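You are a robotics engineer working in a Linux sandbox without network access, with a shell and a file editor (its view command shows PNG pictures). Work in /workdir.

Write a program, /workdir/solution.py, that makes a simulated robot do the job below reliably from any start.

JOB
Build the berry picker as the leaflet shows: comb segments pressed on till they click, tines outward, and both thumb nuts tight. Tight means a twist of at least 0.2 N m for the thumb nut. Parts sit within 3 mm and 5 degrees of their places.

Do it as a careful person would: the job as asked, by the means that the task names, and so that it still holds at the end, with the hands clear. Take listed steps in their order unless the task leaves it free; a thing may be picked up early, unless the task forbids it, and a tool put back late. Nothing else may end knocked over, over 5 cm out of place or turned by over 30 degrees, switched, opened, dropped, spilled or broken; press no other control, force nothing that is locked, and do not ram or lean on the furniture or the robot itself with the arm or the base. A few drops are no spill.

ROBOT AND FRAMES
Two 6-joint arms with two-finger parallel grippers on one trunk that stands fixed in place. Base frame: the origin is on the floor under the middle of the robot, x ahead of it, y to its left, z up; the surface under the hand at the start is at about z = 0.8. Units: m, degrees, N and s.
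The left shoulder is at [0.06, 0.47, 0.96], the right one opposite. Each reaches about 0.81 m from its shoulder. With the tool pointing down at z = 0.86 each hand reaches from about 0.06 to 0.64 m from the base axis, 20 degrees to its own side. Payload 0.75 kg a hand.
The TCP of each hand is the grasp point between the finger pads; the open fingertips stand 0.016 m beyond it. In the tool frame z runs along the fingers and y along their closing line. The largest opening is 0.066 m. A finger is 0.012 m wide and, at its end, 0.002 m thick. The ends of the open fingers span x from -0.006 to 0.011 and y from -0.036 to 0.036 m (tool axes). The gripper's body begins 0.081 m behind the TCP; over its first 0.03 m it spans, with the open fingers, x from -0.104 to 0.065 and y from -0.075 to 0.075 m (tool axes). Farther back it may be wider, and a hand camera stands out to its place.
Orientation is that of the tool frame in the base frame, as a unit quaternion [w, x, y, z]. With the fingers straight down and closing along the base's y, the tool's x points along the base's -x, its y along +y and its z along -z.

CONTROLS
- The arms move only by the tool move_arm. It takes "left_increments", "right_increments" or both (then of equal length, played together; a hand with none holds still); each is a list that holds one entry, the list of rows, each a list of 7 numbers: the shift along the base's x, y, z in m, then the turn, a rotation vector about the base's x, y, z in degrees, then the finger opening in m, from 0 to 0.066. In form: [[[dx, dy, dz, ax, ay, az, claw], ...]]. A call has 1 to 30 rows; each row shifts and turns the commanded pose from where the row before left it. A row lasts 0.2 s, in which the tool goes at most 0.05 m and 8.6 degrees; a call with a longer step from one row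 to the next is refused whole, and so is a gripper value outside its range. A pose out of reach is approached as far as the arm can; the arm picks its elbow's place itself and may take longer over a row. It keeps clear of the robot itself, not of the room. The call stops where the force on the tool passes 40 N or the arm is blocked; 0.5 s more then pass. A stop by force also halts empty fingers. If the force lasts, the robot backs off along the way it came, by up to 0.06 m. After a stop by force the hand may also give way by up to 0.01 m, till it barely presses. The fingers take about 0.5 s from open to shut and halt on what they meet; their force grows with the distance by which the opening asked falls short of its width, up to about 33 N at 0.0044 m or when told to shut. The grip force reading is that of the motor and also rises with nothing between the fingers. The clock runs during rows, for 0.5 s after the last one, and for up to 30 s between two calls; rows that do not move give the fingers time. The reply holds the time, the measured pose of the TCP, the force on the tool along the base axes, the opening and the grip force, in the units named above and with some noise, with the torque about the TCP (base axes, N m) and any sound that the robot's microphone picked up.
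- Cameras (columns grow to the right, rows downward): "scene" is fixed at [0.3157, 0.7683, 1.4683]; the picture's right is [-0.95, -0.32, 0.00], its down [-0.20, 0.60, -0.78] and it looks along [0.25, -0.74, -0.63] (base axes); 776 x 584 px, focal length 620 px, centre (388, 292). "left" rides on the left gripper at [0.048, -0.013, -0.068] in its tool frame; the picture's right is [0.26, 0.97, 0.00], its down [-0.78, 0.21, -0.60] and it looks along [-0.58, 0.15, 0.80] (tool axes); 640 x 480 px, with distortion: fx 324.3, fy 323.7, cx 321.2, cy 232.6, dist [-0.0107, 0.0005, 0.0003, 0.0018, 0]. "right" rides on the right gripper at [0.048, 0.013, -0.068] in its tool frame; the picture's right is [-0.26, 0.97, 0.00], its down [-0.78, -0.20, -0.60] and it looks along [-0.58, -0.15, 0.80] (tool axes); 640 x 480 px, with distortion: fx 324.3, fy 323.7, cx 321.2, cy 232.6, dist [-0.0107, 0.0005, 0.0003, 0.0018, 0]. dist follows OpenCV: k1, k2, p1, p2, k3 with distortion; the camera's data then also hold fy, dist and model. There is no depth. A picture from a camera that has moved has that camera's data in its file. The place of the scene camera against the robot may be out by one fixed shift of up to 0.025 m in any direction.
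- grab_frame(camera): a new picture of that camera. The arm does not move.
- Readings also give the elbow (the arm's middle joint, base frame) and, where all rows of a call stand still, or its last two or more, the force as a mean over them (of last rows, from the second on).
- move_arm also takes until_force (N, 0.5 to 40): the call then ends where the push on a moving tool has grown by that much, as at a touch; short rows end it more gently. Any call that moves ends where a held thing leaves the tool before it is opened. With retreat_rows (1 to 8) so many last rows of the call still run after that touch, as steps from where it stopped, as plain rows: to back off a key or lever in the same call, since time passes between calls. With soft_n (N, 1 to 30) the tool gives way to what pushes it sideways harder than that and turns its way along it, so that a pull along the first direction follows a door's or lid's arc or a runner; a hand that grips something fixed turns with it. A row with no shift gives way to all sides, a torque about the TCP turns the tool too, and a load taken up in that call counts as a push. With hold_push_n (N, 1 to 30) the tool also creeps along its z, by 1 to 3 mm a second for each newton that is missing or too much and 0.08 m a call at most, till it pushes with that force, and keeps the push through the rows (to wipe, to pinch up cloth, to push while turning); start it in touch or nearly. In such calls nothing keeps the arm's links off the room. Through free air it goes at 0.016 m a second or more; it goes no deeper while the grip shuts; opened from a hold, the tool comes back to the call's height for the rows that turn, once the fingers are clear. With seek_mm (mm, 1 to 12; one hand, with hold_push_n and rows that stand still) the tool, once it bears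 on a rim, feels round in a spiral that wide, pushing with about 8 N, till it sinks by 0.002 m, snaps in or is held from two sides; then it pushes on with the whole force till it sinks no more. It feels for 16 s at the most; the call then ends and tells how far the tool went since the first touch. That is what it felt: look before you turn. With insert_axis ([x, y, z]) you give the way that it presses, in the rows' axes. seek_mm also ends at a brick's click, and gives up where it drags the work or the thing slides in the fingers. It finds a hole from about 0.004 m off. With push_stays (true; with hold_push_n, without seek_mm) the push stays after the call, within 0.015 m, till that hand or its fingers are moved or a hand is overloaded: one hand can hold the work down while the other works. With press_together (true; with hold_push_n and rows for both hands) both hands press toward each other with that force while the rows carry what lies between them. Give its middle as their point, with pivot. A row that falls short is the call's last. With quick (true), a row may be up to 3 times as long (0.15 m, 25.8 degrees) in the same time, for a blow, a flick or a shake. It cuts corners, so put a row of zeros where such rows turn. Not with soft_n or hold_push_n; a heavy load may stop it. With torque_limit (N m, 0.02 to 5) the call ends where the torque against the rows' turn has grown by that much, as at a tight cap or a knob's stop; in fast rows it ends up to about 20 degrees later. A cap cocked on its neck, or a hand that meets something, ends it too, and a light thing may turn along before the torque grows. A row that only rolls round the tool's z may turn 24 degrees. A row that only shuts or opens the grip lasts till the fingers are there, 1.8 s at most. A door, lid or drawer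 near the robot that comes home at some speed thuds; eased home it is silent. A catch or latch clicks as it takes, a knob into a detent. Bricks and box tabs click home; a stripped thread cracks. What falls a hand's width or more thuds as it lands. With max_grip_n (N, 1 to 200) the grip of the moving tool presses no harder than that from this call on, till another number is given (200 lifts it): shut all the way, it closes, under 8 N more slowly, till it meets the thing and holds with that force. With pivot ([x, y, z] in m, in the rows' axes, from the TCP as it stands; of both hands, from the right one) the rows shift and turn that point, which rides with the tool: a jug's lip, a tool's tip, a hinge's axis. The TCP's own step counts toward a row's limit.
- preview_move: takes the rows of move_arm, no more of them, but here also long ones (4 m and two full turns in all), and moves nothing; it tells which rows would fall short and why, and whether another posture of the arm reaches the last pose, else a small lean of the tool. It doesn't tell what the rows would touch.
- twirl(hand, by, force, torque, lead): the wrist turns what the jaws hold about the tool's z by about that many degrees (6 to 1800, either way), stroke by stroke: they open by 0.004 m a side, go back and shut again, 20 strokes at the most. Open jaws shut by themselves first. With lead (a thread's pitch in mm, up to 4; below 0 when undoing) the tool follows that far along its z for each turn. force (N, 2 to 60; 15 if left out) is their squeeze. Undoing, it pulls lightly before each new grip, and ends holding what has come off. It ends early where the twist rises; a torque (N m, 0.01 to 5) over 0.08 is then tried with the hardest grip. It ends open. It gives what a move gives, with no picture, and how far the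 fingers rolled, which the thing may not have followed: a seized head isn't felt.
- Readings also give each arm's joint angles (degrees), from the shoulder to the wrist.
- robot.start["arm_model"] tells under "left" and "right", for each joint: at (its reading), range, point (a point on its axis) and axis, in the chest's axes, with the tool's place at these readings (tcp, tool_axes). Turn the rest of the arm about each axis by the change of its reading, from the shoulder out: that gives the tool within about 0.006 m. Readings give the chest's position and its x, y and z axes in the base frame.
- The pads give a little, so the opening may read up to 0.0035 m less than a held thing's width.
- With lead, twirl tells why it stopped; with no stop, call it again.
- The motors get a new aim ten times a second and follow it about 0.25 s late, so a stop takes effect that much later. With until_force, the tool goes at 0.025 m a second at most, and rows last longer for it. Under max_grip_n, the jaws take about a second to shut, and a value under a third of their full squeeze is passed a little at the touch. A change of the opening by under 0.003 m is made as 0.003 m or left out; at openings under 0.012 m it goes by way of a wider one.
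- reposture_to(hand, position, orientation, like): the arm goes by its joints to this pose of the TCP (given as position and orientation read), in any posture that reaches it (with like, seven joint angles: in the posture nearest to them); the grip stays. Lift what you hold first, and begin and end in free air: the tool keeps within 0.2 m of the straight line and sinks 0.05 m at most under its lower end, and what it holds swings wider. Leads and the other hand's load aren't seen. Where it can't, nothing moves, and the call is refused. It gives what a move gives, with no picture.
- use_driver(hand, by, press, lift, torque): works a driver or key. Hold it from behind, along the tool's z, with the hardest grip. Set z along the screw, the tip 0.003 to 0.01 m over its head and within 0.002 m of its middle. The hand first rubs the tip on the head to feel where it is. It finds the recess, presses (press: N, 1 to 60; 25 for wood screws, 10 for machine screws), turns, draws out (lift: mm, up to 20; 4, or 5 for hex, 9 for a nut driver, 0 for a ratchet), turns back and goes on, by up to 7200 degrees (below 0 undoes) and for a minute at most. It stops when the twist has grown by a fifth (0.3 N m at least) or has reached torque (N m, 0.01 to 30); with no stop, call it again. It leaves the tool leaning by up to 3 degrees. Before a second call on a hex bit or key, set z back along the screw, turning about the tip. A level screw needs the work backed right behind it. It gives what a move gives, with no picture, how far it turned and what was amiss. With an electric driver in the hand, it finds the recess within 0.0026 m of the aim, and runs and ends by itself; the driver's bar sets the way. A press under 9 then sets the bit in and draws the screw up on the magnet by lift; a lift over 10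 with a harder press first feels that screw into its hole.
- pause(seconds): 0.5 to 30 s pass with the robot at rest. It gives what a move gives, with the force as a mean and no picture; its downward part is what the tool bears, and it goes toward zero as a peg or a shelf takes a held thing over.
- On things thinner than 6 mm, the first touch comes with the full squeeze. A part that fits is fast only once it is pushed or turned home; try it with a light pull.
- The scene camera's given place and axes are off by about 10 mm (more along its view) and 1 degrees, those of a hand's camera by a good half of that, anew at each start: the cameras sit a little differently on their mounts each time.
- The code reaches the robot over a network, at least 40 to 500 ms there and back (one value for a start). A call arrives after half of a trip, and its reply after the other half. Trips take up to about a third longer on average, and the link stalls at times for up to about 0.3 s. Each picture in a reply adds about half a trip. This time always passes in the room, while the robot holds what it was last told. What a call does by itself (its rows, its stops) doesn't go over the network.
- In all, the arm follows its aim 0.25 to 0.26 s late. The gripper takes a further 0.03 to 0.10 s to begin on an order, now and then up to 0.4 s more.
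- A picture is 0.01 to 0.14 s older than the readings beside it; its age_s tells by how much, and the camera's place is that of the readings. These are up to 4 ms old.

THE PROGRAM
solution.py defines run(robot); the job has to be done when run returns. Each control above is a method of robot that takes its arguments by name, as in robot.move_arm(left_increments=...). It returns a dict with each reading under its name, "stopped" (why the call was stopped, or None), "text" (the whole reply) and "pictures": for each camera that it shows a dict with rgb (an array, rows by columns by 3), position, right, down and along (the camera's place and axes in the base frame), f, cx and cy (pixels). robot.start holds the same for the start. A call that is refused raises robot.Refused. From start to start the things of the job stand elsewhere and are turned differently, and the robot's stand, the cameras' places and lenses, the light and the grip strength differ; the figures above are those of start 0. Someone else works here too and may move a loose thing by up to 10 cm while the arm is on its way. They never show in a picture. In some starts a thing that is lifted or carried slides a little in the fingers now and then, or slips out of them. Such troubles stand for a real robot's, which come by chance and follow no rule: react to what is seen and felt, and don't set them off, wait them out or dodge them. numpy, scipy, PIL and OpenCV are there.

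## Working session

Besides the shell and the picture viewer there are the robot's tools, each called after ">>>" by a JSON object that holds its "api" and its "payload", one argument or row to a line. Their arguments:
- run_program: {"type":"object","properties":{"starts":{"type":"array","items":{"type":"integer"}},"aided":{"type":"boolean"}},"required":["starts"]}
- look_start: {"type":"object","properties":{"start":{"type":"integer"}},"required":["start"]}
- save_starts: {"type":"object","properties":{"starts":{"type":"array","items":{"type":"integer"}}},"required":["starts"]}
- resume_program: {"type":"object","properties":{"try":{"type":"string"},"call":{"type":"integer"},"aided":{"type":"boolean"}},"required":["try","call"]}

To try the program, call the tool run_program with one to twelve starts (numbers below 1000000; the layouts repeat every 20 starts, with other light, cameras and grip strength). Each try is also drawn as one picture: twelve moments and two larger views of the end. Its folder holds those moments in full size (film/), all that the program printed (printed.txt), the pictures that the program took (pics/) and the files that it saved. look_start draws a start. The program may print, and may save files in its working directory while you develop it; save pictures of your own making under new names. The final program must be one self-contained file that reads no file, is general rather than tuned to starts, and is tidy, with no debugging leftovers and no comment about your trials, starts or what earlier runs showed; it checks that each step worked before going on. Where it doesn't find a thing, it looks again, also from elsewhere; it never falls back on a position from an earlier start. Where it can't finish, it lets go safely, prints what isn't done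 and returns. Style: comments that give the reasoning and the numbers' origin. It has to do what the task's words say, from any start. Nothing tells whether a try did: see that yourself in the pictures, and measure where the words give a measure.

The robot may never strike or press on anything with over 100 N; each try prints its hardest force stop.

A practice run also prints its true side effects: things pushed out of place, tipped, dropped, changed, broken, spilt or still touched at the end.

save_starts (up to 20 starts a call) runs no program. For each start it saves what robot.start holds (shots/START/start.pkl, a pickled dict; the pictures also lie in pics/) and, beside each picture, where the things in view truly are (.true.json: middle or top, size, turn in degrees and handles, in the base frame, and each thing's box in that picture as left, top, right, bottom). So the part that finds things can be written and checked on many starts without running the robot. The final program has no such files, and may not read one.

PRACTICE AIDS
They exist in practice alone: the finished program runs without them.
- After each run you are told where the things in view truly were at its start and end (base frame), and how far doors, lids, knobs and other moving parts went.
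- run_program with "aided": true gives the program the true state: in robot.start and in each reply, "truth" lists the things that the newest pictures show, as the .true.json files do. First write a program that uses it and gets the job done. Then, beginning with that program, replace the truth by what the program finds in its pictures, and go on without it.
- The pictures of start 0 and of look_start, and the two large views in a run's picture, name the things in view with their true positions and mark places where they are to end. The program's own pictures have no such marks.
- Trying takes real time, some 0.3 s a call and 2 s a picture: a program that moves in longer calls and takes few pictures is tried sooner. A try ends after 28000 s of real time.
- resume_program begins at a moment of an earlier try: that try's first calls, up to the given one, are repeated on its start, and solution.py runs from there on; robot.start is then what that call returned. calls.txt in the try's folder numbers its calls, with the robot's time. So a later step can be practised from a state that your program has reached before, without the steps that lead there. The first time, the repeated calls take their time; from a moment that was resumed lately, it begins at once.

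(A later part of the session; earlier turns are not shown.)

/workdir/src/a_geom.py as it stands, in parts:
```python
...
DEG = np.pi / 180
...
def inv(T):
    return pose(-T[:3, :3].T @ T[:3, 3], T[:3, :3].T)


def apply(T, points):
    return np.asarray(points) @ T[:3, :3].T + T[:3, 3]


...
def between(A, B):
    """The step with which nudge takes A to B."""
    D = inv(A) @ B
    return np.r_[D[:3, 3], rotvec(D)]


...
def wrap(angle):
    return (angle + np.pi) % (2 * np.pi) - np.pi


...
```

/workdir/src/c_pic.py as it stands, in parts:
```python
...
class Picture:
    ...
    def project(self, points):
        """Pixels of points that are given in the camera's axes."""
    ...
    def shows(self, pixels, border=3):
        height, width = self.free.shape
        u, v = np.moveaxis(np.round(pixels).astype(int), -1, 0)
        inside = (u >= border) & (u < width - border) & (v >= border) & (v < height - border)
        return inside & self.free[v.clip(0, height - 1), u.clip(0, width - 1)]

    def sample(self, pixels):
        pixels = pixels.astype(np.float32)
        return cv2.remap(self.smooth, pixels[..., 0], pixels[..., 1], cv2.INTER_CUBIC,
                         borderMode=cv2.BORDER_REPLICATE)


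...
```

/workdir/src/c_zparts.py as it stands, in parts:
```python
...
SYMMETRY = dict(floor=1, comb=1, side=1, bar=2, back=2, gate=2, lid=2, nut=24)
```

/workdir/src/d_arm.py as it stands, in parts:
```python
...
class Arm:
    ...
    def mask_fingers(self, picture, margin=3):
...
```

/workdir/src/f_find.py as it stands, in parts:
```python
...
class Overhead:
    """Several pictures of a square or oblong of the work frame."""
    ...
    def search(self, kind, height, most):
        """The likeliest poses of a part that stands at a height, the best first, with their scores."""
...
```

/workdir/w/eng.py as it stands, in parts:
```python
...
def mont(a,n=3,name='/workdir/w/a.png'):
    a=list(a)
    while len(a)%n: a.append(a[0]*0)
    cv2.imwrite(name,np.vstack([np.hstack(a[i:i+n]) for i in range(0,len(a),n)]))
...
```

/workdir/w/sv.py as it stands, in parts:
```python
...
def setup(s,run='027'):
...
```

```bash
cd /workdir && cat src/g_bench.py src/h_act.py
```

```text
# ---------------------------------------------------------------------------
# What is where: keeping track of the parts in the hands' pictures.
# ---------------------------------------------------------------------------
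class Trouble(Exception):
    """A step that did not work."""


class Missing(Trouble):
    def __init__(self, part):
        super().__init__('the %s is not where it was' % part.kind)
        self.part = part


# Shares of edge points met. A part in its place gives 0.45 to 0.8, in deep shade down to 0.3;
# a wrong place gives 0.2, seldom more.
GOOD_FIT, FAIR_FIT = 0.45, 0.28


class Bench:
    def __init__(self, robot):
        self.robot = robot
        self.arms = [Arm(robot, 'left'), Arm(robot, 'right')]
        self.floor = Part('floor', np.eye(4))
        self.parts = [self.floor]
        for arm in self.arms:   # till the floor is found, the work frame is where both hands reach well
            arm.base = pose((-0.45, 0, -0.81))

    def besides(self, *parts):
        return [p for p in self.parts if p not in parts and all(p is not arm.load for arm in self.arms)]

    def built(self):
        return [p for p in self.parts if p.seat is not None]

    def in_the_way(self, arm, picture, shape, T, leave_out):
        """The things that may hide some of a shape at T (camera's axes), as fit wants them."""
        back = inv(arm.tool_at(picture.q) @ arm.lens())
        things = [(p.shape, back @ p.T) for p in self.besides(*leave_out) if p.kind not in ('board', 'surroundings')]
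        if arm.load and arm.load not in leave_out:
            things.append((arm.load.shape, inv(arm.lens()) @ arm.hold))
        middle = apply(T, shape.middle)

        def may_hide(other, U):
            at = apply(U, other.middle)
            share = np.clip(at @ middle / (middle @ middle), 0, 1)
            return np.linalg.norm(at - share * middle) < other.span + share * shape.span
        return [thing for thing in things if may_hide(*thing)]

    def sight(self, arm, picture, shape, T, doubt, leave_out):
        """Fits a shape that is expected at T. Adds to the fit its pose in the work frame: as this
        arm sees it from here (seen), and with the camera's share of the difference taken off (true)."""
        guess, both = arm.expect(picture.q, T), doubt + arm.doubt_of(picture.q, T)
        found = fit(picture, shape, guess, both, self.in_the_way(arm, picture, shape, guess, leave_out))
        step = between(guess, found.T)
        found.seen, found.true = nudge(T, step), nudge(T, doubt @ np.linalg.solve(both, step))
        return found

    def sight_floor(self, arm, picture, shift=1.5, turn=0.8):
        """Follows the floor, which lies loose, with what is built on it.
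        Returns its pose as this arm sees it from here, or None."""
        shape, built, fits = Shape(), self.built(), []
        shape.add(self.floor.shape, np.eye(4))
        for part in built:
            shape.add(part.shape, part.seat)
        shape.done()
        for widen in (1, 4):
            doubt = spread((shift * widen, shift * widen, 0.01), (0.01, 0.01, turn * widen))
            fits.append(self.sight(arm, picture, shape, self.floor.T, doubt, [self.floor, *built]))
            note('floor', fits[-1], between(self.floor.T, fits[-1].seen))
            if fits[-1].score > GOOD_FIT:
                break
        found = fits[-1] if fits[-1].score > fits[0].score + 0.05 else fits[0]
        if found.score < FAIR_FIT or found.count < 40:
            return None
        self.floor.T = flat(*found.true[:2, 3], 0, yaw_of(found.true))
        for part in built:
            part.T = self.floor.T @ part.seat
        return found.seen

    def sight_loose(self, arm, picture, part, shift=4.0, turn=4.0):
        """Follows a part that lies about. Returns its pose as this arm sees it, or None."""
        found = self.sight(arm, picture, part.shape, part.T, spread((shift, shift, 0.2), (0.2, 0.2, turn)), [part])
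        note(part.kind, found, between(part.T, found.seen))
        if found.score < FAIR_FIT:
            return None
        part.T = found.true
        return found.seen

    def sight_load(self, arm, picture):
        """Checks how the part sits between the fingers; tells whether it has been seen there.

        One camera tells little along its line of sight, so the hold found at the picking stands
        until the part has plainly slid down the pads or turned on them."""
        A = adjoint(inv(arm.taken) @ pose(TIP - Z * 4 * MM))
        guess = inv(arm.lens()) @ arm.taken
        kept, slid = (fit(picture, arm.load.shape, guess, A @ doubt @ A.T) for doubt in (
            spread((0.3, 0.15, 0.3), (0.25, 0.4, 0.25)), spread((1.0, 0.15, 4.0), (0.25, 6.0, 0.25))))
        note('held ' + arm.load.kind, kept, between(guess, kept.T))
        if slid.score > kept.score + 0.05: note('     slid?', slid, between(guess, slid.T))
        if slid.score > max(kept.score + 0.2, GOOD_FIT):
            say('   SLID')
            arm.hold = arm.taken = arm.lens() @ slid.T
        elif kept.score > FAIR_FIT:
            arm.hold = arm.lens() @ kept.T
        return max(kept.score, slid.score) > FAIR_FIT

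    def go(self, arm, q):
        """Takes an arm to joint angles q round all that is known to stand about."""
        for other in self.arms:
            if other is not arm and np.abs(other.q - other.park).max() > 5 * DEG:
                self.travel(other, other.park)
        self.travel(arm, q)

    def travel(self, arm, q):
        arm.bias = np.zeros(6)
        way = plan_way(arm, q, self.besides())
        if way is None:
            raise Trouble('no free way for the %s arm' % arm.name)
        if not arm.follow(way, rest=2):
            raise Trouble('the %s arm was stopped on its way' % arm.name)

    def look(self, arm, target, offset):
        """A picture of a point from an offset to it, or from as near there as the arm reaches."""
        inward = unit((apply(arm.footing(), arm.shoulder) - target) * (1, 1, 0))
        for shift in (*np.arange(0, 0.21, 0.02), -0.05, -0.1):
            q = viewpoint(arm, target, target + offset + inward * shift, self.besides())
            if q is not None:
                self.go(arm, q)
                return arm.photo()
        return None

    def look_at_floor(self, arm, distance, heading, elevation, target=Z * 0.02):
        """heading counts in degrees from the arm's shoulder toward the robot's middle."""
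        inward = unit((apply(arm.footing(), arm.shoulder) - target) * (1, 1, 0))
        level = rot(Z * -arm.sign * heading * DEG) @ inward
        return self.look(arm, target, distance * (level * np.cos(elevation * DEG) + Z * np.sin(elevation * DEG)))

    def learn_fingers(self, arm, picture):
        """The fingers in a picture tell where the camera sits on the hand."""
        picture.free[:] = True
        guess, doubt = arm.expect(None, np.eye(4)), arm.doubt_of(None, np.eye(4))
        found = fit(picture, make_blades(picture.gap), guess, doubt)
        found = fit(picture, make_blades(picture.gap), found.T, doubt / 10 + ARM_NOISE)
        note('blades', found, between(guess, found.T))
        if found.score > 0.4:
            arm.learn(None, np.eye(4), found)
        arm.mask_fingers(picture)
        picture.camera = arm.tool_at(picture.q) @ arm.lens()

    def learn_floor(self, arm, picture):
        found = fit(picture, self.floor.shape, arm.expect(picture.q, self.floor.T), arm.doubt_of(picture.q, self.floor.T))
        note('learn floor', found, between(arm.expect(picture.q, self.floor.T), found.T))
        if found.score < GOOD_FIT or found.count < 150:
            return False
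        arm.learn(picture.q, self.floor.T, found)
        return True

    def find_floor(self, arm, picture):
        """Searches a picture for the floor, and ties the arm's work frame to it."""
        self.learn_fingers(arm, picture)
        fits = []
        for _, T in Overhead([picture], (0, 0), (0.35, 0.5)).search('floor', 0, 4):
            for quarter in range(4):     # its outline is all but square; the pegs tell its front
                guess = inv(picture.camera) @ T @ flat(0, 0, 0, quarter * np.pi / 2)
                sight = unit(inv(guess)[:3, 3])
                doubt = spread(3, 3)
                doubt[:3, :3] += np.outer(sight, sight) * (15 * MM) ** 2
                found = fit(picture, self.floor.shape, guess, doubt)
                fits.append(fit(picture, self.floor.shape, found.T, doubt / 4))
        found = max(fits, key=lambda f: f.score * min(f.count, 300))
        say('   floor search', np.array([f.score for f in fits]), found.count)
        if found.score < GOOD_FIT or found.count < 150:
            return False
        T = picture.camera @ found.T
        arm.base = inv(flat(*T[:3, 3], yaw_of(T))) @ arm.base
        arm.learn(picture.q, np.eye(4), found)
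        return True

    def calibrate(self, arm):
        """Learns an arm's errors from views of the floor all round."""
        for heading, aside in ((20, 0), (-30, 0), (50, 0), (0, 0.2), (0, -0.2)):
            picture = self.look_at_floor(arm, 0.32, heading, 58, Y * aside)
            if picture and self.find_floor(arm, picture):
                break
        else:
            raise Trouble('the floor of the picker is nowhere to be seen')
        for i, (heading, elevation) in enumerate(((-10, 38), (-60, 42), (40, 38), (85, 45))):
            arm.grip = OPEN if i % 2 else 0.04
            picture = self.look_at_floor(arm, 0.25, heading, elevation)
            if picture:
                self.learn_fingers(arm, picture)
                self.learn_floor(arm, picture)

# ---------------------------------------------------------------------------
# Picking, carrying and building in.
# ---------------------------------------------------------------------------
RAMP, HOVER = 17 * MM, 5 * MM       # above an entry: where the slide down begins, and its last halt


ENTRY_PUSH = dict(comb=(6, 9))
NUT_TRAVEL, NUT_PITCH, NUT_LIFT = 6 * MM, 1 * MM, 1.5 * MM
NUT_PUSH, SEATING_TWIST, TIGHT_TWIST = 3, 0.15, 0.27


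class Builder(Bench):
    def squeeze(self, arm, opening):
        arm.grip = opening
        arm.send([arm.aim] * 2)

    def pick(self, part, carry):
        arm, grasp = carry.arm, carry.grasp
        twin = inv(part.T) @ carry.start
        arm.grip = OPEN
        tool = carry.start @ grasp.T
        self.go(arm, raised(arm, arm.joints_for(tool), tool[2, 3] + 55 * MM))
        if self.sight_loose(arm, arm.photo(), part) is None:
            raise Missing(part)
        arm.grip = grasp.opening
        arm.line(arm.ramp(part.T @ twin @ grasp.T, TIP)(20 * MM), shift=10 * MM, rest=2)
        seen = self.sight_loose(arm, arm.photo(), part, 1.5, 1.5)
        if seen is None:
            raise Missing(part)
        ramp = arm.ramp(seen @ twin @ grasp.T, TIP)
        arm.poise(ramp, 20 * MM)
        arm.come_down(ramp, 20 * MM, 7 * MM, step=3 * MM)
        say('   hover', between(ramp(7 * MM), arm.tool) / SC)
        arm.adapt(ramp(7 * MM))
        arm.come_down(ramp, 7 * MM, 0)
        say('   at part', between(ramp(0), arm.tool) / SC)
        self.squeeze(arm, 0.0)
        say('   gap', arm.gap, grasp.width)
        if not -4 * MM < arm.gap - grasp.width < 2 * MM:
            raise Trouble('the fingers missed the %s' % part.kind)
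        # The pads have drawn the part into their middle and turned it square to them.
        pads = pose(apply(inv(grasp.T), grasp.point))
        slid = between(pads, inv(arm.tool) @ seen @ twin @ grasp.T @ pads) * (1, 0, 1, 0, 1, 0)
        arm.load = part
        arm.hold = arm.taken = nudge(pads, slid) @ inv(grasp.T @ pads)
        arm.line(shifted(arm.tool, Z * STOPOVER_RISE), shift=6 * MM, rest=2)
        self.sight_load(arm, arm.photo())

    def release(self, arm, grasp, rise):
        part = arm.load
        part.T = arm.tool @ arm.hold
        self.squeeze(arm, round(grasp.width + 9 * MM, 3))
        arm.load = None
        arm.line(shifted(arm.tool, Z * rise), shift=8 * MM)

    def put_down(self, carry):
        arm, part = carry.arm, carry.arm.load
        self.go(arm, arm.joints_for(shifted(carry.end @ inv(arm.hold), Z * STOPOVER_RISE)))
        self.sight_load(arm, arm.photo())
        tool = carry.end @ inv(arm.hold)
        ramp = arm.ramp(tool, TIP)
        arm.poise(ramp, RAMP)
        arm.come_down(ramp, RAMP, -3 * MM, step=3 * MM)
        say('   put down', between(tool, arm.tool) / SC)
        arm.relax()
        self.release(arm, carry.grasp, 35 * MM)
        part.T = flat(*part.T[:2, 3], 0, yaw_of(part.T))

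    def gauge(self, arm, seat):
        """Looks at the held part and the floor together. Returns the tool's pose for the seat."""
        picture = arm.photo()
        if not self.sight_load(arm, picture):
            say('   NOT SEEN in the hand')
        floor = self.sight_floor(arm, picture)
        if floor is None:
            raise Trouble('the floor is not where it was')
        return floor @ seat @ inv(arm.hold)

    def thread(self, arm, seat, seated, entry, points, first):
        """Brings the held part's holes over their pegs, and a few mm down onto them."""
        kind = arm.load.kind
        neighbours = [p.seat[:2, 3] for p in self.built() if p.kind == kind == 'comb']
        drift = self.floor.T[:2, :2] @ unit(seat[:2, 3] - np.mean(neighbours, 0)) / 4 if neighbours else (0, 0)

        def ramp_to(seated, offset):
            middle = apply(arm.hold, points.mean(0))
            return arm.ramp(shifted(seated, Z * entry + offset), middle, drift, 0.03 * DEG if first else 0)

        for attempt in range(8):
            offset = rot(Z * 2.4 * attempt) @ X * 0.35 * MM * np.sqrt(max(attempt - 1, 0))
            for loop in range(3):
                ramp = ramp_to(seated, offset)
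                arm.poise(ramp, RAMP)
                arm.come_down(ramp, RAMP, HOVER)
                if abs(arm.tool[2, 3] - ramp(HOVER)[2, 3]) < 6 * MM:
                    arm.adapt(ramp(HOVER))
                say('   hover', (apply(arm.tool @ arm.hold, points.mean(0)) - apply(ramp(HOVER) @ arm.hold, points.mean(0))) / MM, rotvec(arm.tool @ inv(ramp(HOVER))) / DEG)
                seated = self.gauge(arm, seat)
                ramp = ramp_to(seated, offset)
                miss = apply(arm.tool @ arm.hold, points) - apply(ramp(HOVER) @ arm.hold, points)
                say('   miss', (miss / MM).round(1).tolist())
                if np.linalg.norm(miss[:, :2], axis=1).max() < 1.3 * MM and miss[:, 2].min() > -2.5 * MM:
                    break
            arm.come_down(ramp, HOVER, -6 * MM, step=1.5 * MM)
            for force in (*ENTRY_PUSH.get(kind, (3,)), None):
                sunk = apply(ramp(0) @ arm.hold, points) - apply(arm.tool @ arm.hold, points)
                say('   ENTRY', kind, attempt, 'loops', loop + 1, 'next', force, 'sunk', (sunk / MM).round(1).tolist(), arm.reply[arm.name + '_wrist_force'], brief(arm.reply))
                if sunk[:, 2].mean() > 3.8 * MM:
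                    return seated
                if force:
                    arm.push(force, apply(arm.hold, points.mean(0)))
        raise Trouble('the %s does not go on' % kind)

    def build_in(self, carry, seat):
        arm, part = carry.arm, carry.arm.load
        place = pose(seat[:3, 3])
        twin = inv(place) @ seat
        self.go(arm, arm.joints_for(way_in(part.kind, self.floor.T @ place)[0] @ twin @ inv(arm.hold)))
        seated = self.gauge(arm, seat)
        way = np.array(way_in(part.kind, seated @ arm.hold @ inv(twin))) @ twin @ inv(arm.hold)
        if way[0][2, 3] - seated[2, 3] > ENTRIES[part.kind][0][0] * MM + RAMP + 5 * MM:
            arm.anchor(arm.aim_for(arm.joints_for(way[0]), np.zeros(6)))
            for T in way:
                arm.line(T, shift=6 * MM, turn=4 * DEG, rest=2)
                say('   way in', between(T, arm.tool) / SC, arm.reply[arm.name + '_wrist_force'])
        for i, (entry, points) in enumerate(ENTRIES[part.kind]):
            seated = self.thread(arm, seat, seated, entry * MM, np.array(points) * MM, i == 0)
        above = arm.tool[2, 3] - seated[2, 3]
        if part.kind not in ('comb', 'nut'):
            arm.come_down(arm.ramp(shifted(seated, Z * above), TIP), 0, -above - 4 * MM, step=3 * MM)
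        say('   seat', (arm.tool[:3, 3] - seated[:3, 3]) / MM, arm.reply[arm.name + '_wrist_force'], brief(arm.reply))
        for force in (12, 16, 20, 24, 28) if part.kind == 'comb' else (5,):
            if 'snap' in arm.reply['text']:
                break
            arm.push(force, apply(arm.hold, carry.grasp.point))
            say('   push', force, (arm.tool[:3, 3] - seated[:3, 3]) / MM, arm.reply[arm.name + '_wrist_force'], brief(arm.reply))
        arm.relax()
        say('   SEATED', part.kind, between(arm.tool @ arm.hold, self.gauge(arm, seat) @ arm.hold) / SC)
        self.release(arm, carry.grasp, 40 * MM)
        part.seat = seat
        part.T = self.floor.T @ seat
        self.sight_floor(arm, arm.photo())

    def tighten(self, nut):
        """Runs a nut down its rod in long strokes, then pulls it tight in a short one."""
        seat = pose(np.r_[nut.seat[:2, 3], SEATS['nut'][0][2] * MM])
        plan = plan_strokes(self.arms, self.floor.T @ shifted(seat, Z * NUT_LIFT), self.besides(nut))
        if plan is None:
            raise Trouble('no hand can turn the nut')
        arm, grasp, first, last = plan
        say('strokes', arm.name, grasp.lean, first / DEG, last / DEG)
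        point = apply(inv(grasp.T), grasp.point)
        floor, turned, seated = self.floor.T, 0.0, False

        def path(start, end, rise=0.0):
            height = NUT_LIFT + (nut.seat[2, 3] - seat[2, 3]) / 2 + rise
            angles = np.linspace(start, end, int(abs(end - start) / (7 * DEG)) + 2)
            return arm.joints_for(np.array([floor @ seat @ flat(0, 0, height, a) @ grasp.T for a in angles]))

        def pressed(qs):
            return [aim + arm.lead_for(q, NUT_PUSH, point) for q, aim in zip(qs, arm.aims_along(qs))]

        def moments(aims):
            return np.array([arm.reply[arm.name + '_moment'][2] for aim in aims if arm.send([aim])])

        arm.grip = NUT_OPENING
        self.go(arm, path(first, first, 35 * MM)[0])
        arm.line(arm.tool_at(path(first, first, 4 * MM)[0]), shift=8 * MM, rest=0)
        for _ in range(int(9 * 2 * np.pi / (first - last)) + 8):
            arm.anchor(arm.aims_along(path(first, first))[0])
            floor = self.sight_floor(arm, arm.photo())
            if floor is None:
                raise Trouble('the floor is not where it was')
            say('   at nut', between(arm.tool_at(path(first, first)[0]), arm.tool) / SC)
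            arm.grip = 0.0
            arm.follow(path(first, first), rest=0)
            if not -4 * MM < arm.gap - grasp.width < 2 * MM:
                raise Trouble('the fingers missed the nut')
            start = arm.tool
            if seated:
                short = np.array([path(first, first - a * DEG)[-1] for a in range(4, 37, 4)])
                loaded = moments(pressed(short))
                stopped = False
            else:
                stopped = not arm.send(pressed(path(first, last)), torque_limit=SEATING_TWIST)
            stroke = wrap(-rotvec(arm.tool @ inv(start))[2] - np.pi / 2) + np.pi / 2
            turned += stroke
            say('   STROKE %.0f total %.2f' % (stroke / DEG, turned / 2 / np.pi), arm.reply[arm.name + '_wrist_force'], arm.reply[arm.name + '_moment'], between(arm.tool_at(path(first, first - stroke)[-1]), arm.tool)[:3] / MM, brief(arm.reply))
            nut.seat = shifted(seat, Z * max(NUT_TRAVEL - turned / (2 * np.pi) * NUT_PITCH, 0))
            if not stopped:
                arm.relax()
            self.squeeze(arm, NUT_OPENING)
            if stopped:
                arm.anchor(arm.aim_for(arm.q, arm.way))
            arm.follow(path(first - stroke, first, 2 * MM), rest=0)
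            nut_report(self, arm)
            if seated:
                free = moments(arm.aims_along(short))
                say('   TWIST', loaded, free, loaded - free)
                if (loaded - free).max() > TIGHT_TWIST:
                    break
            seated = stopped
        arm.line(shifted(arm.tool, Z * 40 * MM), shift=8 * MM)

    def carry_to_seat(self, kind, seat):
        """Builds in the handiest part of a kind, by way of a free spot if need be."""
        for _ in range(4):
            best, direct, chosen, carry = np.inf, False, None, None
            for part in [p for p in self.parts if p.kind == kind and p.seat is None]:
                start = Station(kind, part.T, self.besides(part))
                end = Station(kind, self.floor.T @ seat, self.besides(part), way_in(kind, self.floor.T @ seat))
                plan = plan_carry(self.arms, start, end, best)
                if plan:
                    best, direct, chosen, carry = plan.cost, True, part, plan
                if best > 2.5:
                    cost, plan = plan_stopover(self.arms, start, end, self.board.T, limit=best - 2.5)
                    if plan:
                        best, direct, chosen, carry = cost + 2.5, False, part, plan
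            if carry is None:
                raise Trouble('no way to bring a %s to its place' % kind)
            say('carry', kind, carry.arm.name, 'direct' if direct else 'stopover', round(best, 1), 'lean', round(np.arccos(-carry.grasp.T[2, 2]) / DEG), carry.start[:3, 3], carry.end[:3, 3])
            self.pick(chosen, carry)
            if direct:
                return self.build_in(carry, inv(self.floor.T) @ carry.end)
            self.put_down(carry)
```

```bash
cd /workdir && cat w/dev.py w/eng.py w/sv.py w/x2.py w/r3.py w/r8.py w/pv.py w/lg.sh; nproc; free -g
```

```text
# ---------------- development helpers (not in the final program) ----------------
import pickle, os, time
np.set_printoptions(precision=2, suppress=True, linewidth=200)
SC = np.r_[[MM] * 3, [DEG] * 3]
class Tap:
    """logs all calls"""
    def __init__(s, robot):
        s.r = robot; s.start = robot.start; s.Refused = robot.Refused; s.calls = []; s.truth = {}; s.tag = ''
        s.note(robot.start)
    def note(s, r):
        if r.get('truth'): s.truth_now = r['truth']
    def __getattr__(s, name):
        f = getattr(s.r, name)
        def g(**kw):
            r = f(**kw); s.note(r)
            s.calls.append(dict(name=name, kw=kw, tag=s.tag, r={k: ({c: {a: b for a, b in p.items() if a != 'rgb'} for c, p in v.items()} if k == 'pictures' else v) for k, v in r.items()}))
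            return r
        return g
def true_pose(t):
    n = t['name']; T = flat(*t['centre'], (t.get('yaw', 0) + 90) * DEG)
    off = {'picker floor': (0, 0, -47), 'comb segment': (38.5, 0, -9), 'clamp bar': (0, 0, -14), 'picker side': (0, 0, -31), 'picker back': (0, 0, -31),
           'berry gate': (0, 0, -26), 'handle plate': (0, 0, -26), 'thumb nut': (0, 0, -8)}.get(n, (0, 0, -9))
    return T @ pose(np.array(off) * MM)
def truths(tr, name): return [true_pose(t) for t in tr if t['name'] == name]
def brief(r):
    return ' | '.join(l for l in r['text'].split('\n') if not any(k in l for k in ('_position', '_orientation', '_moment', 'joint angles', '_elbow', 'chest ', 'joints allow', '_gripper_force', '_finger_gap', '_wrist_force', '_mean force')))
KIND={'comb segment':'comb','clamp bar':'bar','picker side':'side','picker back':'back','berry gate':'gate','handle plate':'lid','thumb nut':'nut','picker floor':'floor'}
def say(*a): print(*a)
def note(name, f, step): print('   fit %s %.2f n%d' % (name, f.score, f.count), (step / SC).round(1))
PICS = []
_photo = Arm.photo
def _p(s):
    p = _photo(s); b = BENCH[0]
    d = dict(p.__dict__); d.update(rgb=cv2.imencode('.png', p.rgb.astype(np.uint8), [cv2.IMWRITE_PNG_COMPRESSION, 1])[1], smooth=None, free=np.packbits(p.free), camera=None, errors=s.errors, base=s.base, arm=s.name, tool=s.tool_at(p.q), lens=s.lens(), call=len(s.robot.calls) + CALL0[0],
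        hold=(s.load.kind, s.hold) if s.load else None, parts=[(x.kind, x.T, x.seat) for x in b.parts if x is not s.load], truth=getattr(s.robot, 'truth_now', None))
    with open('pics.pkl', 'ab') as f: pickle.dump(d, f)
    PICS.append(1); print('  [pic %d call %d]' % (len(PICS) - 1, d['call']))
    return p
Arm.photo = _p
BENCH = [None]; CALL0 = [0]
def checkpoint(b, tag=''):
    n = len(b.robot.calls) + CALL0[0]
    st = dict(n=n, arms=[{k: v for k, v in a.__dict__.items() if k not in ('robot', 'load')} for a in b.arms], load=[b.parts.index(a.load) if a.load else None for a in b.arms],
              parts=[{k: v for k, v in p.__dict__.items() if k != 'shape'} for p in b.parts], extra={k: v for k, v in b.__dict__.items() if k not in ('robot', 'arms', 'parts', 'floor', 'board')})
    pickle.dump(st, open('ck_%d.pkl' % n, 'wb')); print('CHECKPOINT', n, tag, time.strftime('%H:%M:%S'), 'cpu %.0f' % time.process_time(), 't', b.arms[0].reply['time_s'], b.arms[1].reply['time_s'])
def restore(cls, robot, path):
    st = pickle.load(open('/workdir/runs/' + path, 'rb')); b = cls.__new__(cls); b.robot = robot; b.parts = []; b.arms = []; CALL0[0] = st['n']
    for d in st['parts']:
        p = Part(d['kind'], d['T']); p.__dict__.update(d); b.parts.append(p)
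    for d, l in zip(st['arms'], st['load']):
        a = Arm.__new__(Arm); a.__dict__.update(d); a.robot = robot; a.load = None if l is None else b.parts[l]; b.arms.append(a)
    b.floor = b.parts[0]; b.board = [p for p in b.parts if p.kind == 'board'][0]; b.__dict__.update(st['extra']); BENCH[0] = b
    return b
def true_layout(b, i):
    import json
    T = {}
    for c in ['scene', 'left', 'right']:
        for t in json.load(open(f'/workdir/shots/{i}/pics/000_{c}.true.json'))['things']: T[(t['name'], tuple(t['centre']))] = t
    F = truths(T.values(), 'picker floor')[0]; b.F = F
    b.parts += [Part(KIND[t['name']], inv(F) @ true_pose(t)) for t in T.values() if t['name'] in KIND and t['name'] != 'picker floor']
    b.board = Part('board', flat(.02, 0, 0))
    b.parts += [b.board, Part('surroundings', flat(.02, 0, 0)), Part('side_rack', flat(.09, .25, 0)), Part('back_rack', flat(.105, -.25, 0))]
    return F
def report(b):
    tr = getattr(b.robot, 'truth_now', [])
    F = truths(tr, 'picker floor')
    if F: print('TRUTH floor', between(b.F, F[0])[[0, 1, 5]] / SC[[0, 1, 5]], [(KIND[t['name']], *(between(F[0], true_pose(t))[[0, 1, 2]] / MM).round(1).tolist(), round(yaw_of(inv(F[0]) @ true_pose(t)) / DEG), t['tilt']) for t in tr if t['name'] in KIND and t['name'] != 'picker floor' and np.abs(between(F[0], true_pose(t))[:2]).max() < .08])

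def quiet(f):
    """the tool's reply shows the tail of the prints, so they go to a file of their own"""
    def run(robot):
        import sys, traceback
        out = sys.stdout; sys.stdout = open('log.txt', 'w', buffering=1)
        try: f(robot)
        except Exception: traceback.print_exc(file=sys.stdout)
        finally:
            sys.stdout = out; print(''.join(open('log.txt').readlines()[-3:])[-500:])
    return run

def auto_restore(cls, robot):
    import glob
    s = os.getcwd().split('start')[-1]
    for f in sorted(glob.glob(f'/workdir/runs/*_start{s}/ck_*.pkl'), reverse=True):
        n = f.split('ck_')[-1][:-4]
        try: L = [l.split() for l in open(os.path.dirname(f) + '/calls.txt')]
        except OSError: continue
        if any(l[0] == n and abs(float(l[1]) - robot.start['time_s']) < .06 for l in L):
            print('restored', f); return restore(cls, robot, f.split('runs/')[1])
    raise SystemExit('no checkpoint')

def nut_report(b, arm):
    tr = getattr(b.robot, 'truth_now', [])
    print('      truth', [(t['centre'], t['yaw'], t['tilt']) for t in tr if t['name'] == 'thumb nut' and t['centre'][2] > .85], [(t['centre'][:2], t['yaw']) for t in tr if t['name'] == 'picker floor'])
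import glob,os,pickle
for f in sorted(glob.glob('/workdir/src/[a-x]_*.py')): exec(compile(open(f).read(),f,'exec'))
np.set_printoptions(precision=2,suppress=True,linewidth=200)
def draw(pic,items,scale=2,crop=None,img=None):
    im=cv2.resize(pic.rgb[:,:,::-1].astype(np.uint8),None,fx=scale,fy=scale,interpolation=cv2.INTER_CUBIC)
    allp=[]
    for k,(sh,T) in enumerate(items):
        keep,pts,px,n,rim=visible_edges(pic,sh,T,[x for j,x in enumerate(items) if j!=k])
        allp.append(px)
        for p,nn,r in zip(px,n,rim):
            q=(p+0.5)*scale-0.5;t=nn[::-1]*(1,-1)*2
            cv2.line(im,tuple(((q-t)*16).astype(int)),tuple(((q+t)*16).astype(int)),(255,255,0) if r else (255,0,255),1,cv2.LINE_AA,4)
    if crop is not None:
        allp=np.vstack(allp[:1]); c=(allp.min(0)+allp.max(0))/2*scale if len(allp) else np.array([320,240])*scale
        x=int(np.clip(c[0]-crop[0]/2,0,im.shape[1]-crop[0]));y=int(np.clip(c[1]-crop[1]/2,0,im.shape[0]-crop[1]))
        im=im[y:y+crop[1],x:x+crop[0]]
    return im
def mont(a,n=3,name='/workdir/w/a.png'):
    a=list(a)
    while len(a)%n: a.append(a[0]*0)
    cv2.imwrite(name,np.vstack([np.hstack(a[i:i+n]) for i in range(0,len(a),n)]))
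exec(compile(open('/workdir/w/dev.py').read(),'/workdir/w/dev.py','exec')); plain_photo=_photo
from eng import *
import eng
from pv import load,pic
class R: pass
def setup(s,run='027'):
    f=sorted(glob.glob(f'/workdir/runs/{run}_start{s}/ck_*.pkl'))[0]
    b=restore(Builder,R(),f.split('runs/')[1]);D=load(f'{run}_start{s}');P=[pic(d) for d in D]
    for p in P:
        p.arm=[a for a in b.arms if a.name==p.arm][0];p.camera=p.cam=p.arm.tool_at(p.q)@p.arm.lens()
    T={}
    for tr in [b.truth0]+[d['truth'] for d in D]:
        for t in tr: T[(t['name'],tuple(np.round(t['centre'],2)))]=t
    F=truths(T.values(),'picker floor')[0]
    tr=[(KIND[t['name']],inv(F)@true_pose(t)) for t in T.values() if t['name'] in KIND and t['name']!='picker floor']
    tr=[x for i,x in enumerate(tr) if not any(y[0]==x[0] and np.linalg.norm(x[1][:3,3]-y[1][:3,3])<.008 for y in tr[:i])]
    top=[p for p in P if p.camera[2,3]>.285]
    return b,P,top,tr,{t['name']:inv(F)@true_pose(t) for t in T.values() if t['name'] not in KIND}

def refind(b, part):
    b.robot.grab_frame(camera='scene')
    c = [inv(b.F) @ true_pose(t) for t in b.robot.truth_now if KIND.get(t['name']) == part.kind]
    c = [T for T in c if all(np.linalg.norm(T[:2, 3] - p.T[:2, 3]) > .01 for p in b.parts if p.kind == part.kind and p is not part)]
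    T = min(c, key=lambda T: np.linalg.norm(T[:3, 3] - part.T[:3, 3])); print('REFIND', part.kind, between(part.T, T) / SC); part.T = T

def go_on(b, until=None):
    try:
        for kind, seats in SEATS.items():
            if kind == until: return
            for seat in seats[::-1] if kind == 'comb' else seats:
                seat = pose(np.array(seat) * MM)
                if any(p.kind == kind and np.allclose(p.seat[:3, 3], seat[:3, 3]) for p in b.built()): continue
                for k in range(3):
                    try: b.carry_to_seat(kind, seat); break
                    except Missing as e: refind(b, e.part)
                else: return
                report(b); checkpoint(b, kind)
    except (SystemExit, Trouble) as e: print('END', e)

@quiet
def run(robot):
    robot = Tap(robot); b = BENCH[0] = Builder(robot)
    F = true_layout(b, int(os.getcwd().split('start')[-1]) % 20)
    for a in b.arms:
        a.park = a.solve(pose((.22, -a.sign * .33, 1.12), DOWN)); a.anchor(a.park); a.base = inv(F)
    for a in b.arms:
        calibrate(a, robot, [])
        if a.name == 'left': a.follow(joint_line(a.q, a.park))
    checkpoint(b)
    go_on(b)

@quiet
def run(robot):
    robot = Tap(robot); b = BENCH[0] = Builder(robot); print(time.strftime('%H:%M:%S'))
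    for a in b.arms: a.anchor(a.park)
    robot.grab_frame(camera='scene'); b.truth0 = robot.truth_now
    for a in b.arms:
        if a.name == 'right': a.base = b.arms[0].footing()
        b.calibrate(a)
        if a.name == 'left':
            b.board = Part('board', flat(.02, 0, 0)); b.parts += [b.board, Part('surroundings', flat(.02, 0, 0))]
        for x, y in [(.07, .1), (-.12, .1), (-.12, .32), (.07, .32)]:
            p = b.look(a, np.array([x, -a.sign * y, 0]), Z * .3)
            b.learn_floor(a, p)
        print(a.errors / np.r_[[DEG] * 6, SC, SC])
    checkpoint(b)
# usage: pv.py RUN idx,idx [crop|full] : pictures of a run with the believed models drawn in
from eng import *
import sys
def load(run):
    out=[]
    with open(f'/workdir/runs/{run}/pics.pkl','rb') as f:
        while True:
            try: out.append(pickle.load(f))
            except EOFError: return out
def pic(d):
    p=Picture.__new__(Picture);p.__dict__=dict(d);p.rgb=cv2.imdecode(d['rgb'],1).astype(np.float32);p.smooth=cv2.GaussianBlur(p.rgb,(0,0),.6)
    p.free=np.unpackbits(d['free'])[:p.rgb[...,0].size].reshape(p.rgb.shape[:2])>0
    p.cam=d['tool']@d['lens'];return p
def items(p):
    it=[(SHAPES[p.hold[0]],inv(p.lens)@p.hold[1])] if p.hold else []
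    return it+[(SHAPES[k],inv(p.cam)@T) for k,T,s in p.parts if k not in('surroundings',)]
if __name__=='__main__':
    D=load(sys.argv[1]);mode=sys.argv[3] if len(sys.argv)>3 else 'full';out=[]
    for i in map(int,sys.argv[2].split(',')):
        p=pic(D[i]);p.rgb=(p.rgb/255)**.7*255
        sc=2 if 'crop' in mode else 1
        im=draw(p,[] if 'raw' in mode else items(p),sc)
        if 'crop' in mode: im=im[200:680,320:960]
        im=im.copy();cv2.putText(im,str(i),(5,470),0,.8,(0,255,255),2);out.append(im)
    mont(out,2 if len(out) in(2,4) else min(3,len(out)))
#!/bin/bash
grep "carry\|REFIND\|REFUSED\|ENTRY\|SEATED\|push\|SLID\|   seat\|CHECK\|END\|Error\|NOT SEEN\|gap\|way in\|TRUTH\|^[A-Z]" /workdir/runs/$1/log.txt | cut -c1-${2:-190}
2
               total        used        free      shared  buff/cache   available
Mem:               3           0           3           0           0           3
Swap:              0           0           0
```

View /workdir/w/a.png

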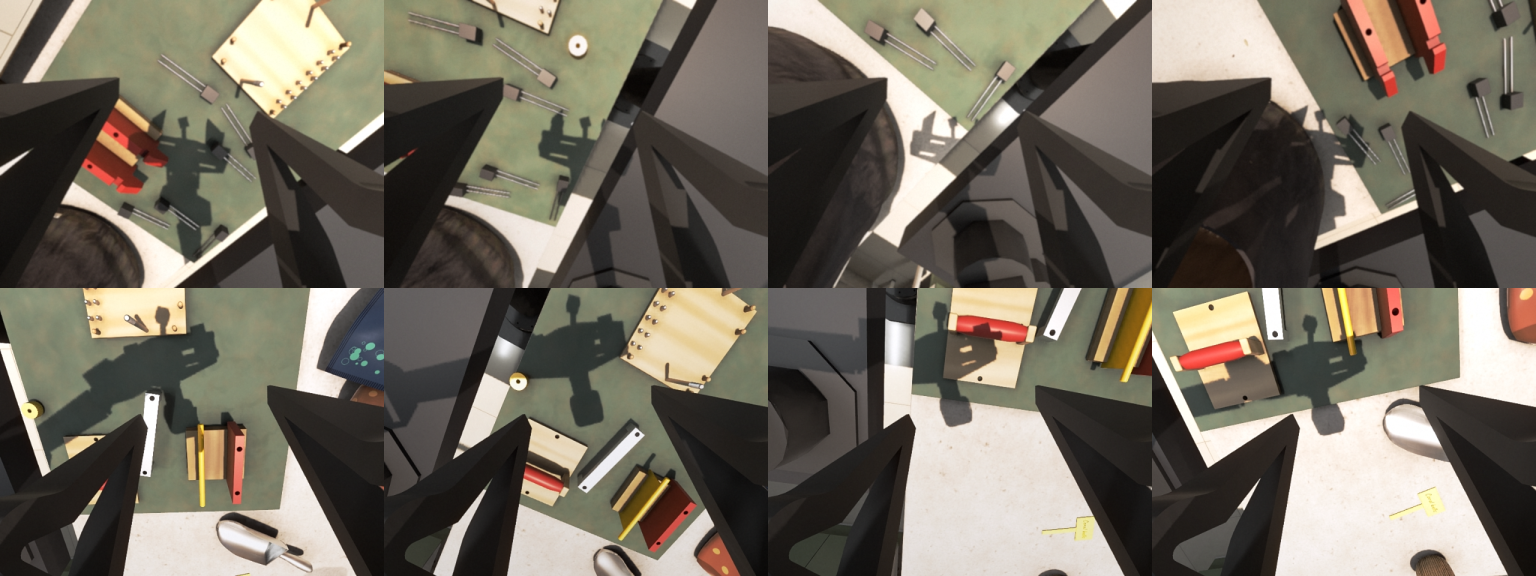

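```bash
cd /workdir/w && cat > t34.py <<'EOF'
from sv import *
import sys,time
for s in map(int,sys.argv[1].split(',')):
    b,P,top,tr,oth=setup(s)
    t0=time.time()
    O=Overhead(P,(0,0),(.3,.5))
    print('start',s,len(P),len(top))
    for kind,h,n in [('comb',0,10),('nut',0,5),('bar',0,3),('lid',0,3),('side',.006,4),('back',.006,4),('gate',.006,3)]:
        c=O.search(kind,h,n);o=[]
        for sc,T in c:
            e=[between(U,T) for k,U in tr if k==kind]
            e=min(e,key=lambda e:np.linalg.norm(e[:2]));sy=SYMMETRY[kind]
            ok=np.linalg.norm(e[:2])<.006 and abs(wrap(e[5]*sy)/sy)<8*DEG
            o.append('%.2f%s'%(sc,'*' if ok else ''))
        print('   ',kind,sum(k==kind for k,_ in tr),' '.join(o))
    print('   time',round(time.time()-t0,1))
EOF
(OMP_NUM_THREADS=1 python t34.py 20,21,23,24,25,27 > o1.txt &  OMP_NUM_THREADS=1 python t34.py 28,29,31,32,34,35 > o2.txt; wait; cat o1.txt o2.txt)
```

```text
start 20 18 8
    comb 6 0.61 0.58 0.56 0.55 0.54 0.54 0.53 0.52 0.52* 0.52
    nut 2 0.83* 0.74* 0.44 0.38 0.34
    bar 1 0.92* 0.78 0.78
    lid 1 0.60* 0.38 0.36
    side 2 0.56* 0.46 0.41 0.38
    back 1 0.52 0.46 0.45 0.42
    gate 1 0.87* 0.81 0.78
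   time 13.8
start 21 18 8
    comb 6 0.60 0.57 0.55 0.55 0.55 0.53* 0.53 0.53* 0.52 0.52
    nut 2 0.88* 0.83* 0.35 0.34 0.31
    bar 1 0.94* 0.79 0.79
    lid 1 0.73* 0.37 0.37
    side 2 0.31 0.31 0.30 0.29
    back 1 0.35 0.35 0.33 0.32
    gate 1 0.95* 0.86 0.85
   time 13.6
start 23 18 8
    comb 6 0.61 0.59 0.57 0.56* 0.55 0.55 0.55 0.53* 0.53 0.53
    nut 2 0.92* 0.88* 0.32 0.32 0.30
    bar 1 0.95* 0.83 0.79
    lid 1 0.66* 0.38 0.38
    side 2 0.54* 0.53 0.52 0.49
    back 1 0.57 0.54* 0.52 0.51
    gate 1 0.74* 0.66 0.66
   time 12.8
start 24 18 8
    comb 6 0.60 0.59 0.57 0.56 0.55 0.55 0.54 0.52 0.52 0.52
    nut 2 0.83* 0.80* 0.53 0.34 0.28
    bar 1 0.90* 0.78 0.78
    lid 1 0.63* 0.34 0.34
    side 2 0.53* 0.47 0.47 0.46
    back 1 0.56* 0.53 0.47 0.47
    gate 1 0.71* 0.64 0.61
   time 13.2
start 25 18 8
    comb 6 0.64* 0.53* 0.53* 0.52 0.52 0.52 0.51* 0.51 0.50 0.50
    nut 2 0.89* 0.80* 0.35 0.25 0.23
    bar 1 0.88* 0.75 0.73
    lid 1 0.66* 0.38 0.37
    side 2 0.50* 0.46* 0.46 0.45
    back 1 0.53* 0.52 0.50 0.47
    gate 1 0.90 0.88* 0.88
   time 13.0
start 27 18 8
    comb 6 0.57* 0.55 0.53 0.52* 0.50* 0.49 0.48 0.48 0.48 0.48
    nut 2 0.87* 0.78* 0.37 0.33 0.31
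    bar 1 0.76 0.74 0.73
    lid 1 0.63* 0.36 0.35
    side 2 0.55* 0.46 0.42 0.40
    back 1 0.53 0.47 0.44 0.43
    gate 1 0.84* 0.77 0.75
   time 12.8
start 28 18 8
    comb 6 0.58 0.56 0.56 0.55 0.55 0.54 0.54 0.54* 0.53 0.53
    nut 2 0.93* 0.84* 0.34 0.28 0.28
    bar 1 0.85* 0.77 0.76
    lid 1 0.62* 0.39 0.39
    side 2 0.62 0.62 0.59* 0.58
    back 1 0.75* 0.66 0.64 0.59
    gate 1 0.81* 0.73 0.71
   time 13.9
start 29 18 8
    comb 6 0.62 0.57 0.53 0.53* 0.53 0.52* 0.52 0.52 0.51 0.51
    nut 2 0.89* 0.85* 0.50 0.34 0.29
    bar 1 0.94* 0.82 0.81
    lid 1 0.71* 0.38 0.36
    side 2 0.62 0.61 0.57 0.55*
    back 1 0.74* 0.63 0.62 0.55
    gate 1 0.68* 0.62 0.59
   time 13.6
start 31 18 8
    comb 6 0.61 0.58* 0.56 0.56 0.55 0.53 0.52 0.52 0.51* 0.51
    nut 2 0.87* 0.87* 0.48 0.35 0.34
    bar 1 0.92* 0.79 0.76
    lid 1 0.56* 0.34 0.32
    side 2 0.44* 0.44 0.44* 0.43
    back 1 0.52* 0.46 0.46 0.44
    gate 1 0.63* 0.62 0.61
   time 12.8
start 32 18 8
    comb 6 0.58 0.57 0.56 0.56 0.54 0.54 0.53 0.53 0.52 0.51
    nut 2 0.91* 0.87* 0.40 0.30 0.28
    bar 1 0.87* 0.72 0.71
    lid 1 0.46* 0.33 0.29
    side 2 0.37* 0.37 0.37 0.34
    back 1 0.45* 0.36 0.35 0.35
    gate 1 0.85* 0.78 0.77
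   time 13.2
start 34 18 8
    comb 6 0.60 0.55 0.54 0.54 0.54 0.54 0.54 0.53 0.52 0.52
    nut 2 0.95* 0.92* 0.34 0.32 0.30
    bar 1 0.94* 0.78 0.77
    lid 1 0.53* 0.35 0.33
    side 2 0.59 0.59 0.55 0.54
    back 1 0.69* 0.60 0.60 0.53
    gate 1 0.74* 0.66 0.66
   time 13.0
start 35 18 8
    comb 6 0.55 0.53 0.52 0.52* 0.52 0.52 0.52 0.52 0.50* 0.50
    nut 2 0.84* 0.82* 0.35 0.34 0.32
    bar 1 0.90* 0.76 0.75
    lid 1 0.68* 0.38 0.37
    side 2 0.38* 0.37 0.36 0.35
    back 1 0.40 0.39 0.38 0.38
    gate 1 0.75* 0.72 0.68
   time 13.2
```

```bash
cd /workdir/w && cat > t35.py <<'EOF'
from sv import *
import sys,time
out=[]
for s in map(int,sys.argv[1].split(',')):
    b,P,top,tr,oth=setup(s)
    for level in map(float,sys.argv[2].split(',')):
        ax=[np.arange(-.23,.25,.0015),np.arange(-.43,.43,.0015)]
        g=np.stack(np.meshgrid(*ax,indexing='ij'),-1);pts=np.dstack([g,np.full(g.shape[:2],level)])
        C=[];W=[]
        for p in P:
            l=apply(inv(p.camera),pts);px=p.project(l);st=(p.camera[2,3]-level)/np.linalg.norm(l,axis=2)
            W.append(st**3*(p.shows(px,6)&(l[...,2]>.03)&(st>.45)));C.append(p.sample(px))
        C=np.array(C);W=np.array(W)
        m=(C*W[...,None]).sum(0)/(W.sum(0)[...,None]+1e-3)
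        out.append(m[:,:,::-1].clip(0,255).astype(np.uint8))
mont(out,3)
EOF
python t35.py 20,24,34,21,32,27 .018
```

```text
(no output)
```

View /workdir/w/a.png

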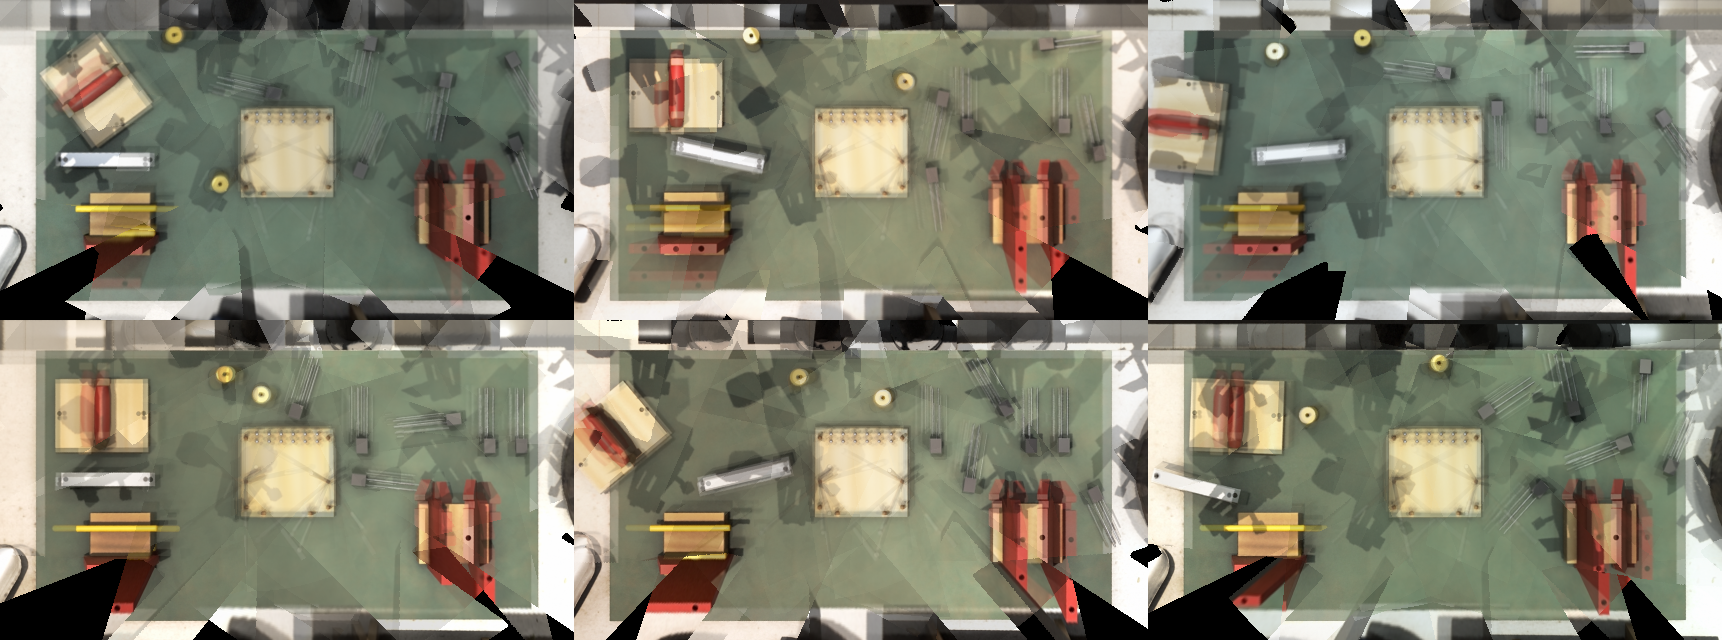

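```bash
cd /workdir/w && cat > t36.py <<'EOF'
from sv import *
out=[]
for s in (24,20):
  b,P,top,tr,oth=setup(s)
  for p in (top[0],top[-1]):
    for g in (0,.02,.04,.066):
        p.gap=g;p.arm.mask_fingers(p);print(s,p.arm.name,g,p.free.mean().round(2));out.append(cv2.resize(np.uint8(p.free)*200+20,(160,120)))
mont(out,8)
EOF
python t36.py
```

```text
24 left 0 0.43
24 left 0.02 0.52
24 left 0.04 0.59
24 left 0.066 0.69
24 right 0 0.57
24 right 0.02 0.6
24 right 0.04 0.64
24 right 0.066 0.71
20 left 0 0.55
20 left 0.02 0.57
20 left 0.04 0.62
20 left 0.066 0.7
20 right 0 0.56
20 right 0.02 0.6
20 right 0.04 0.64
20 right 0.066 0.71
```

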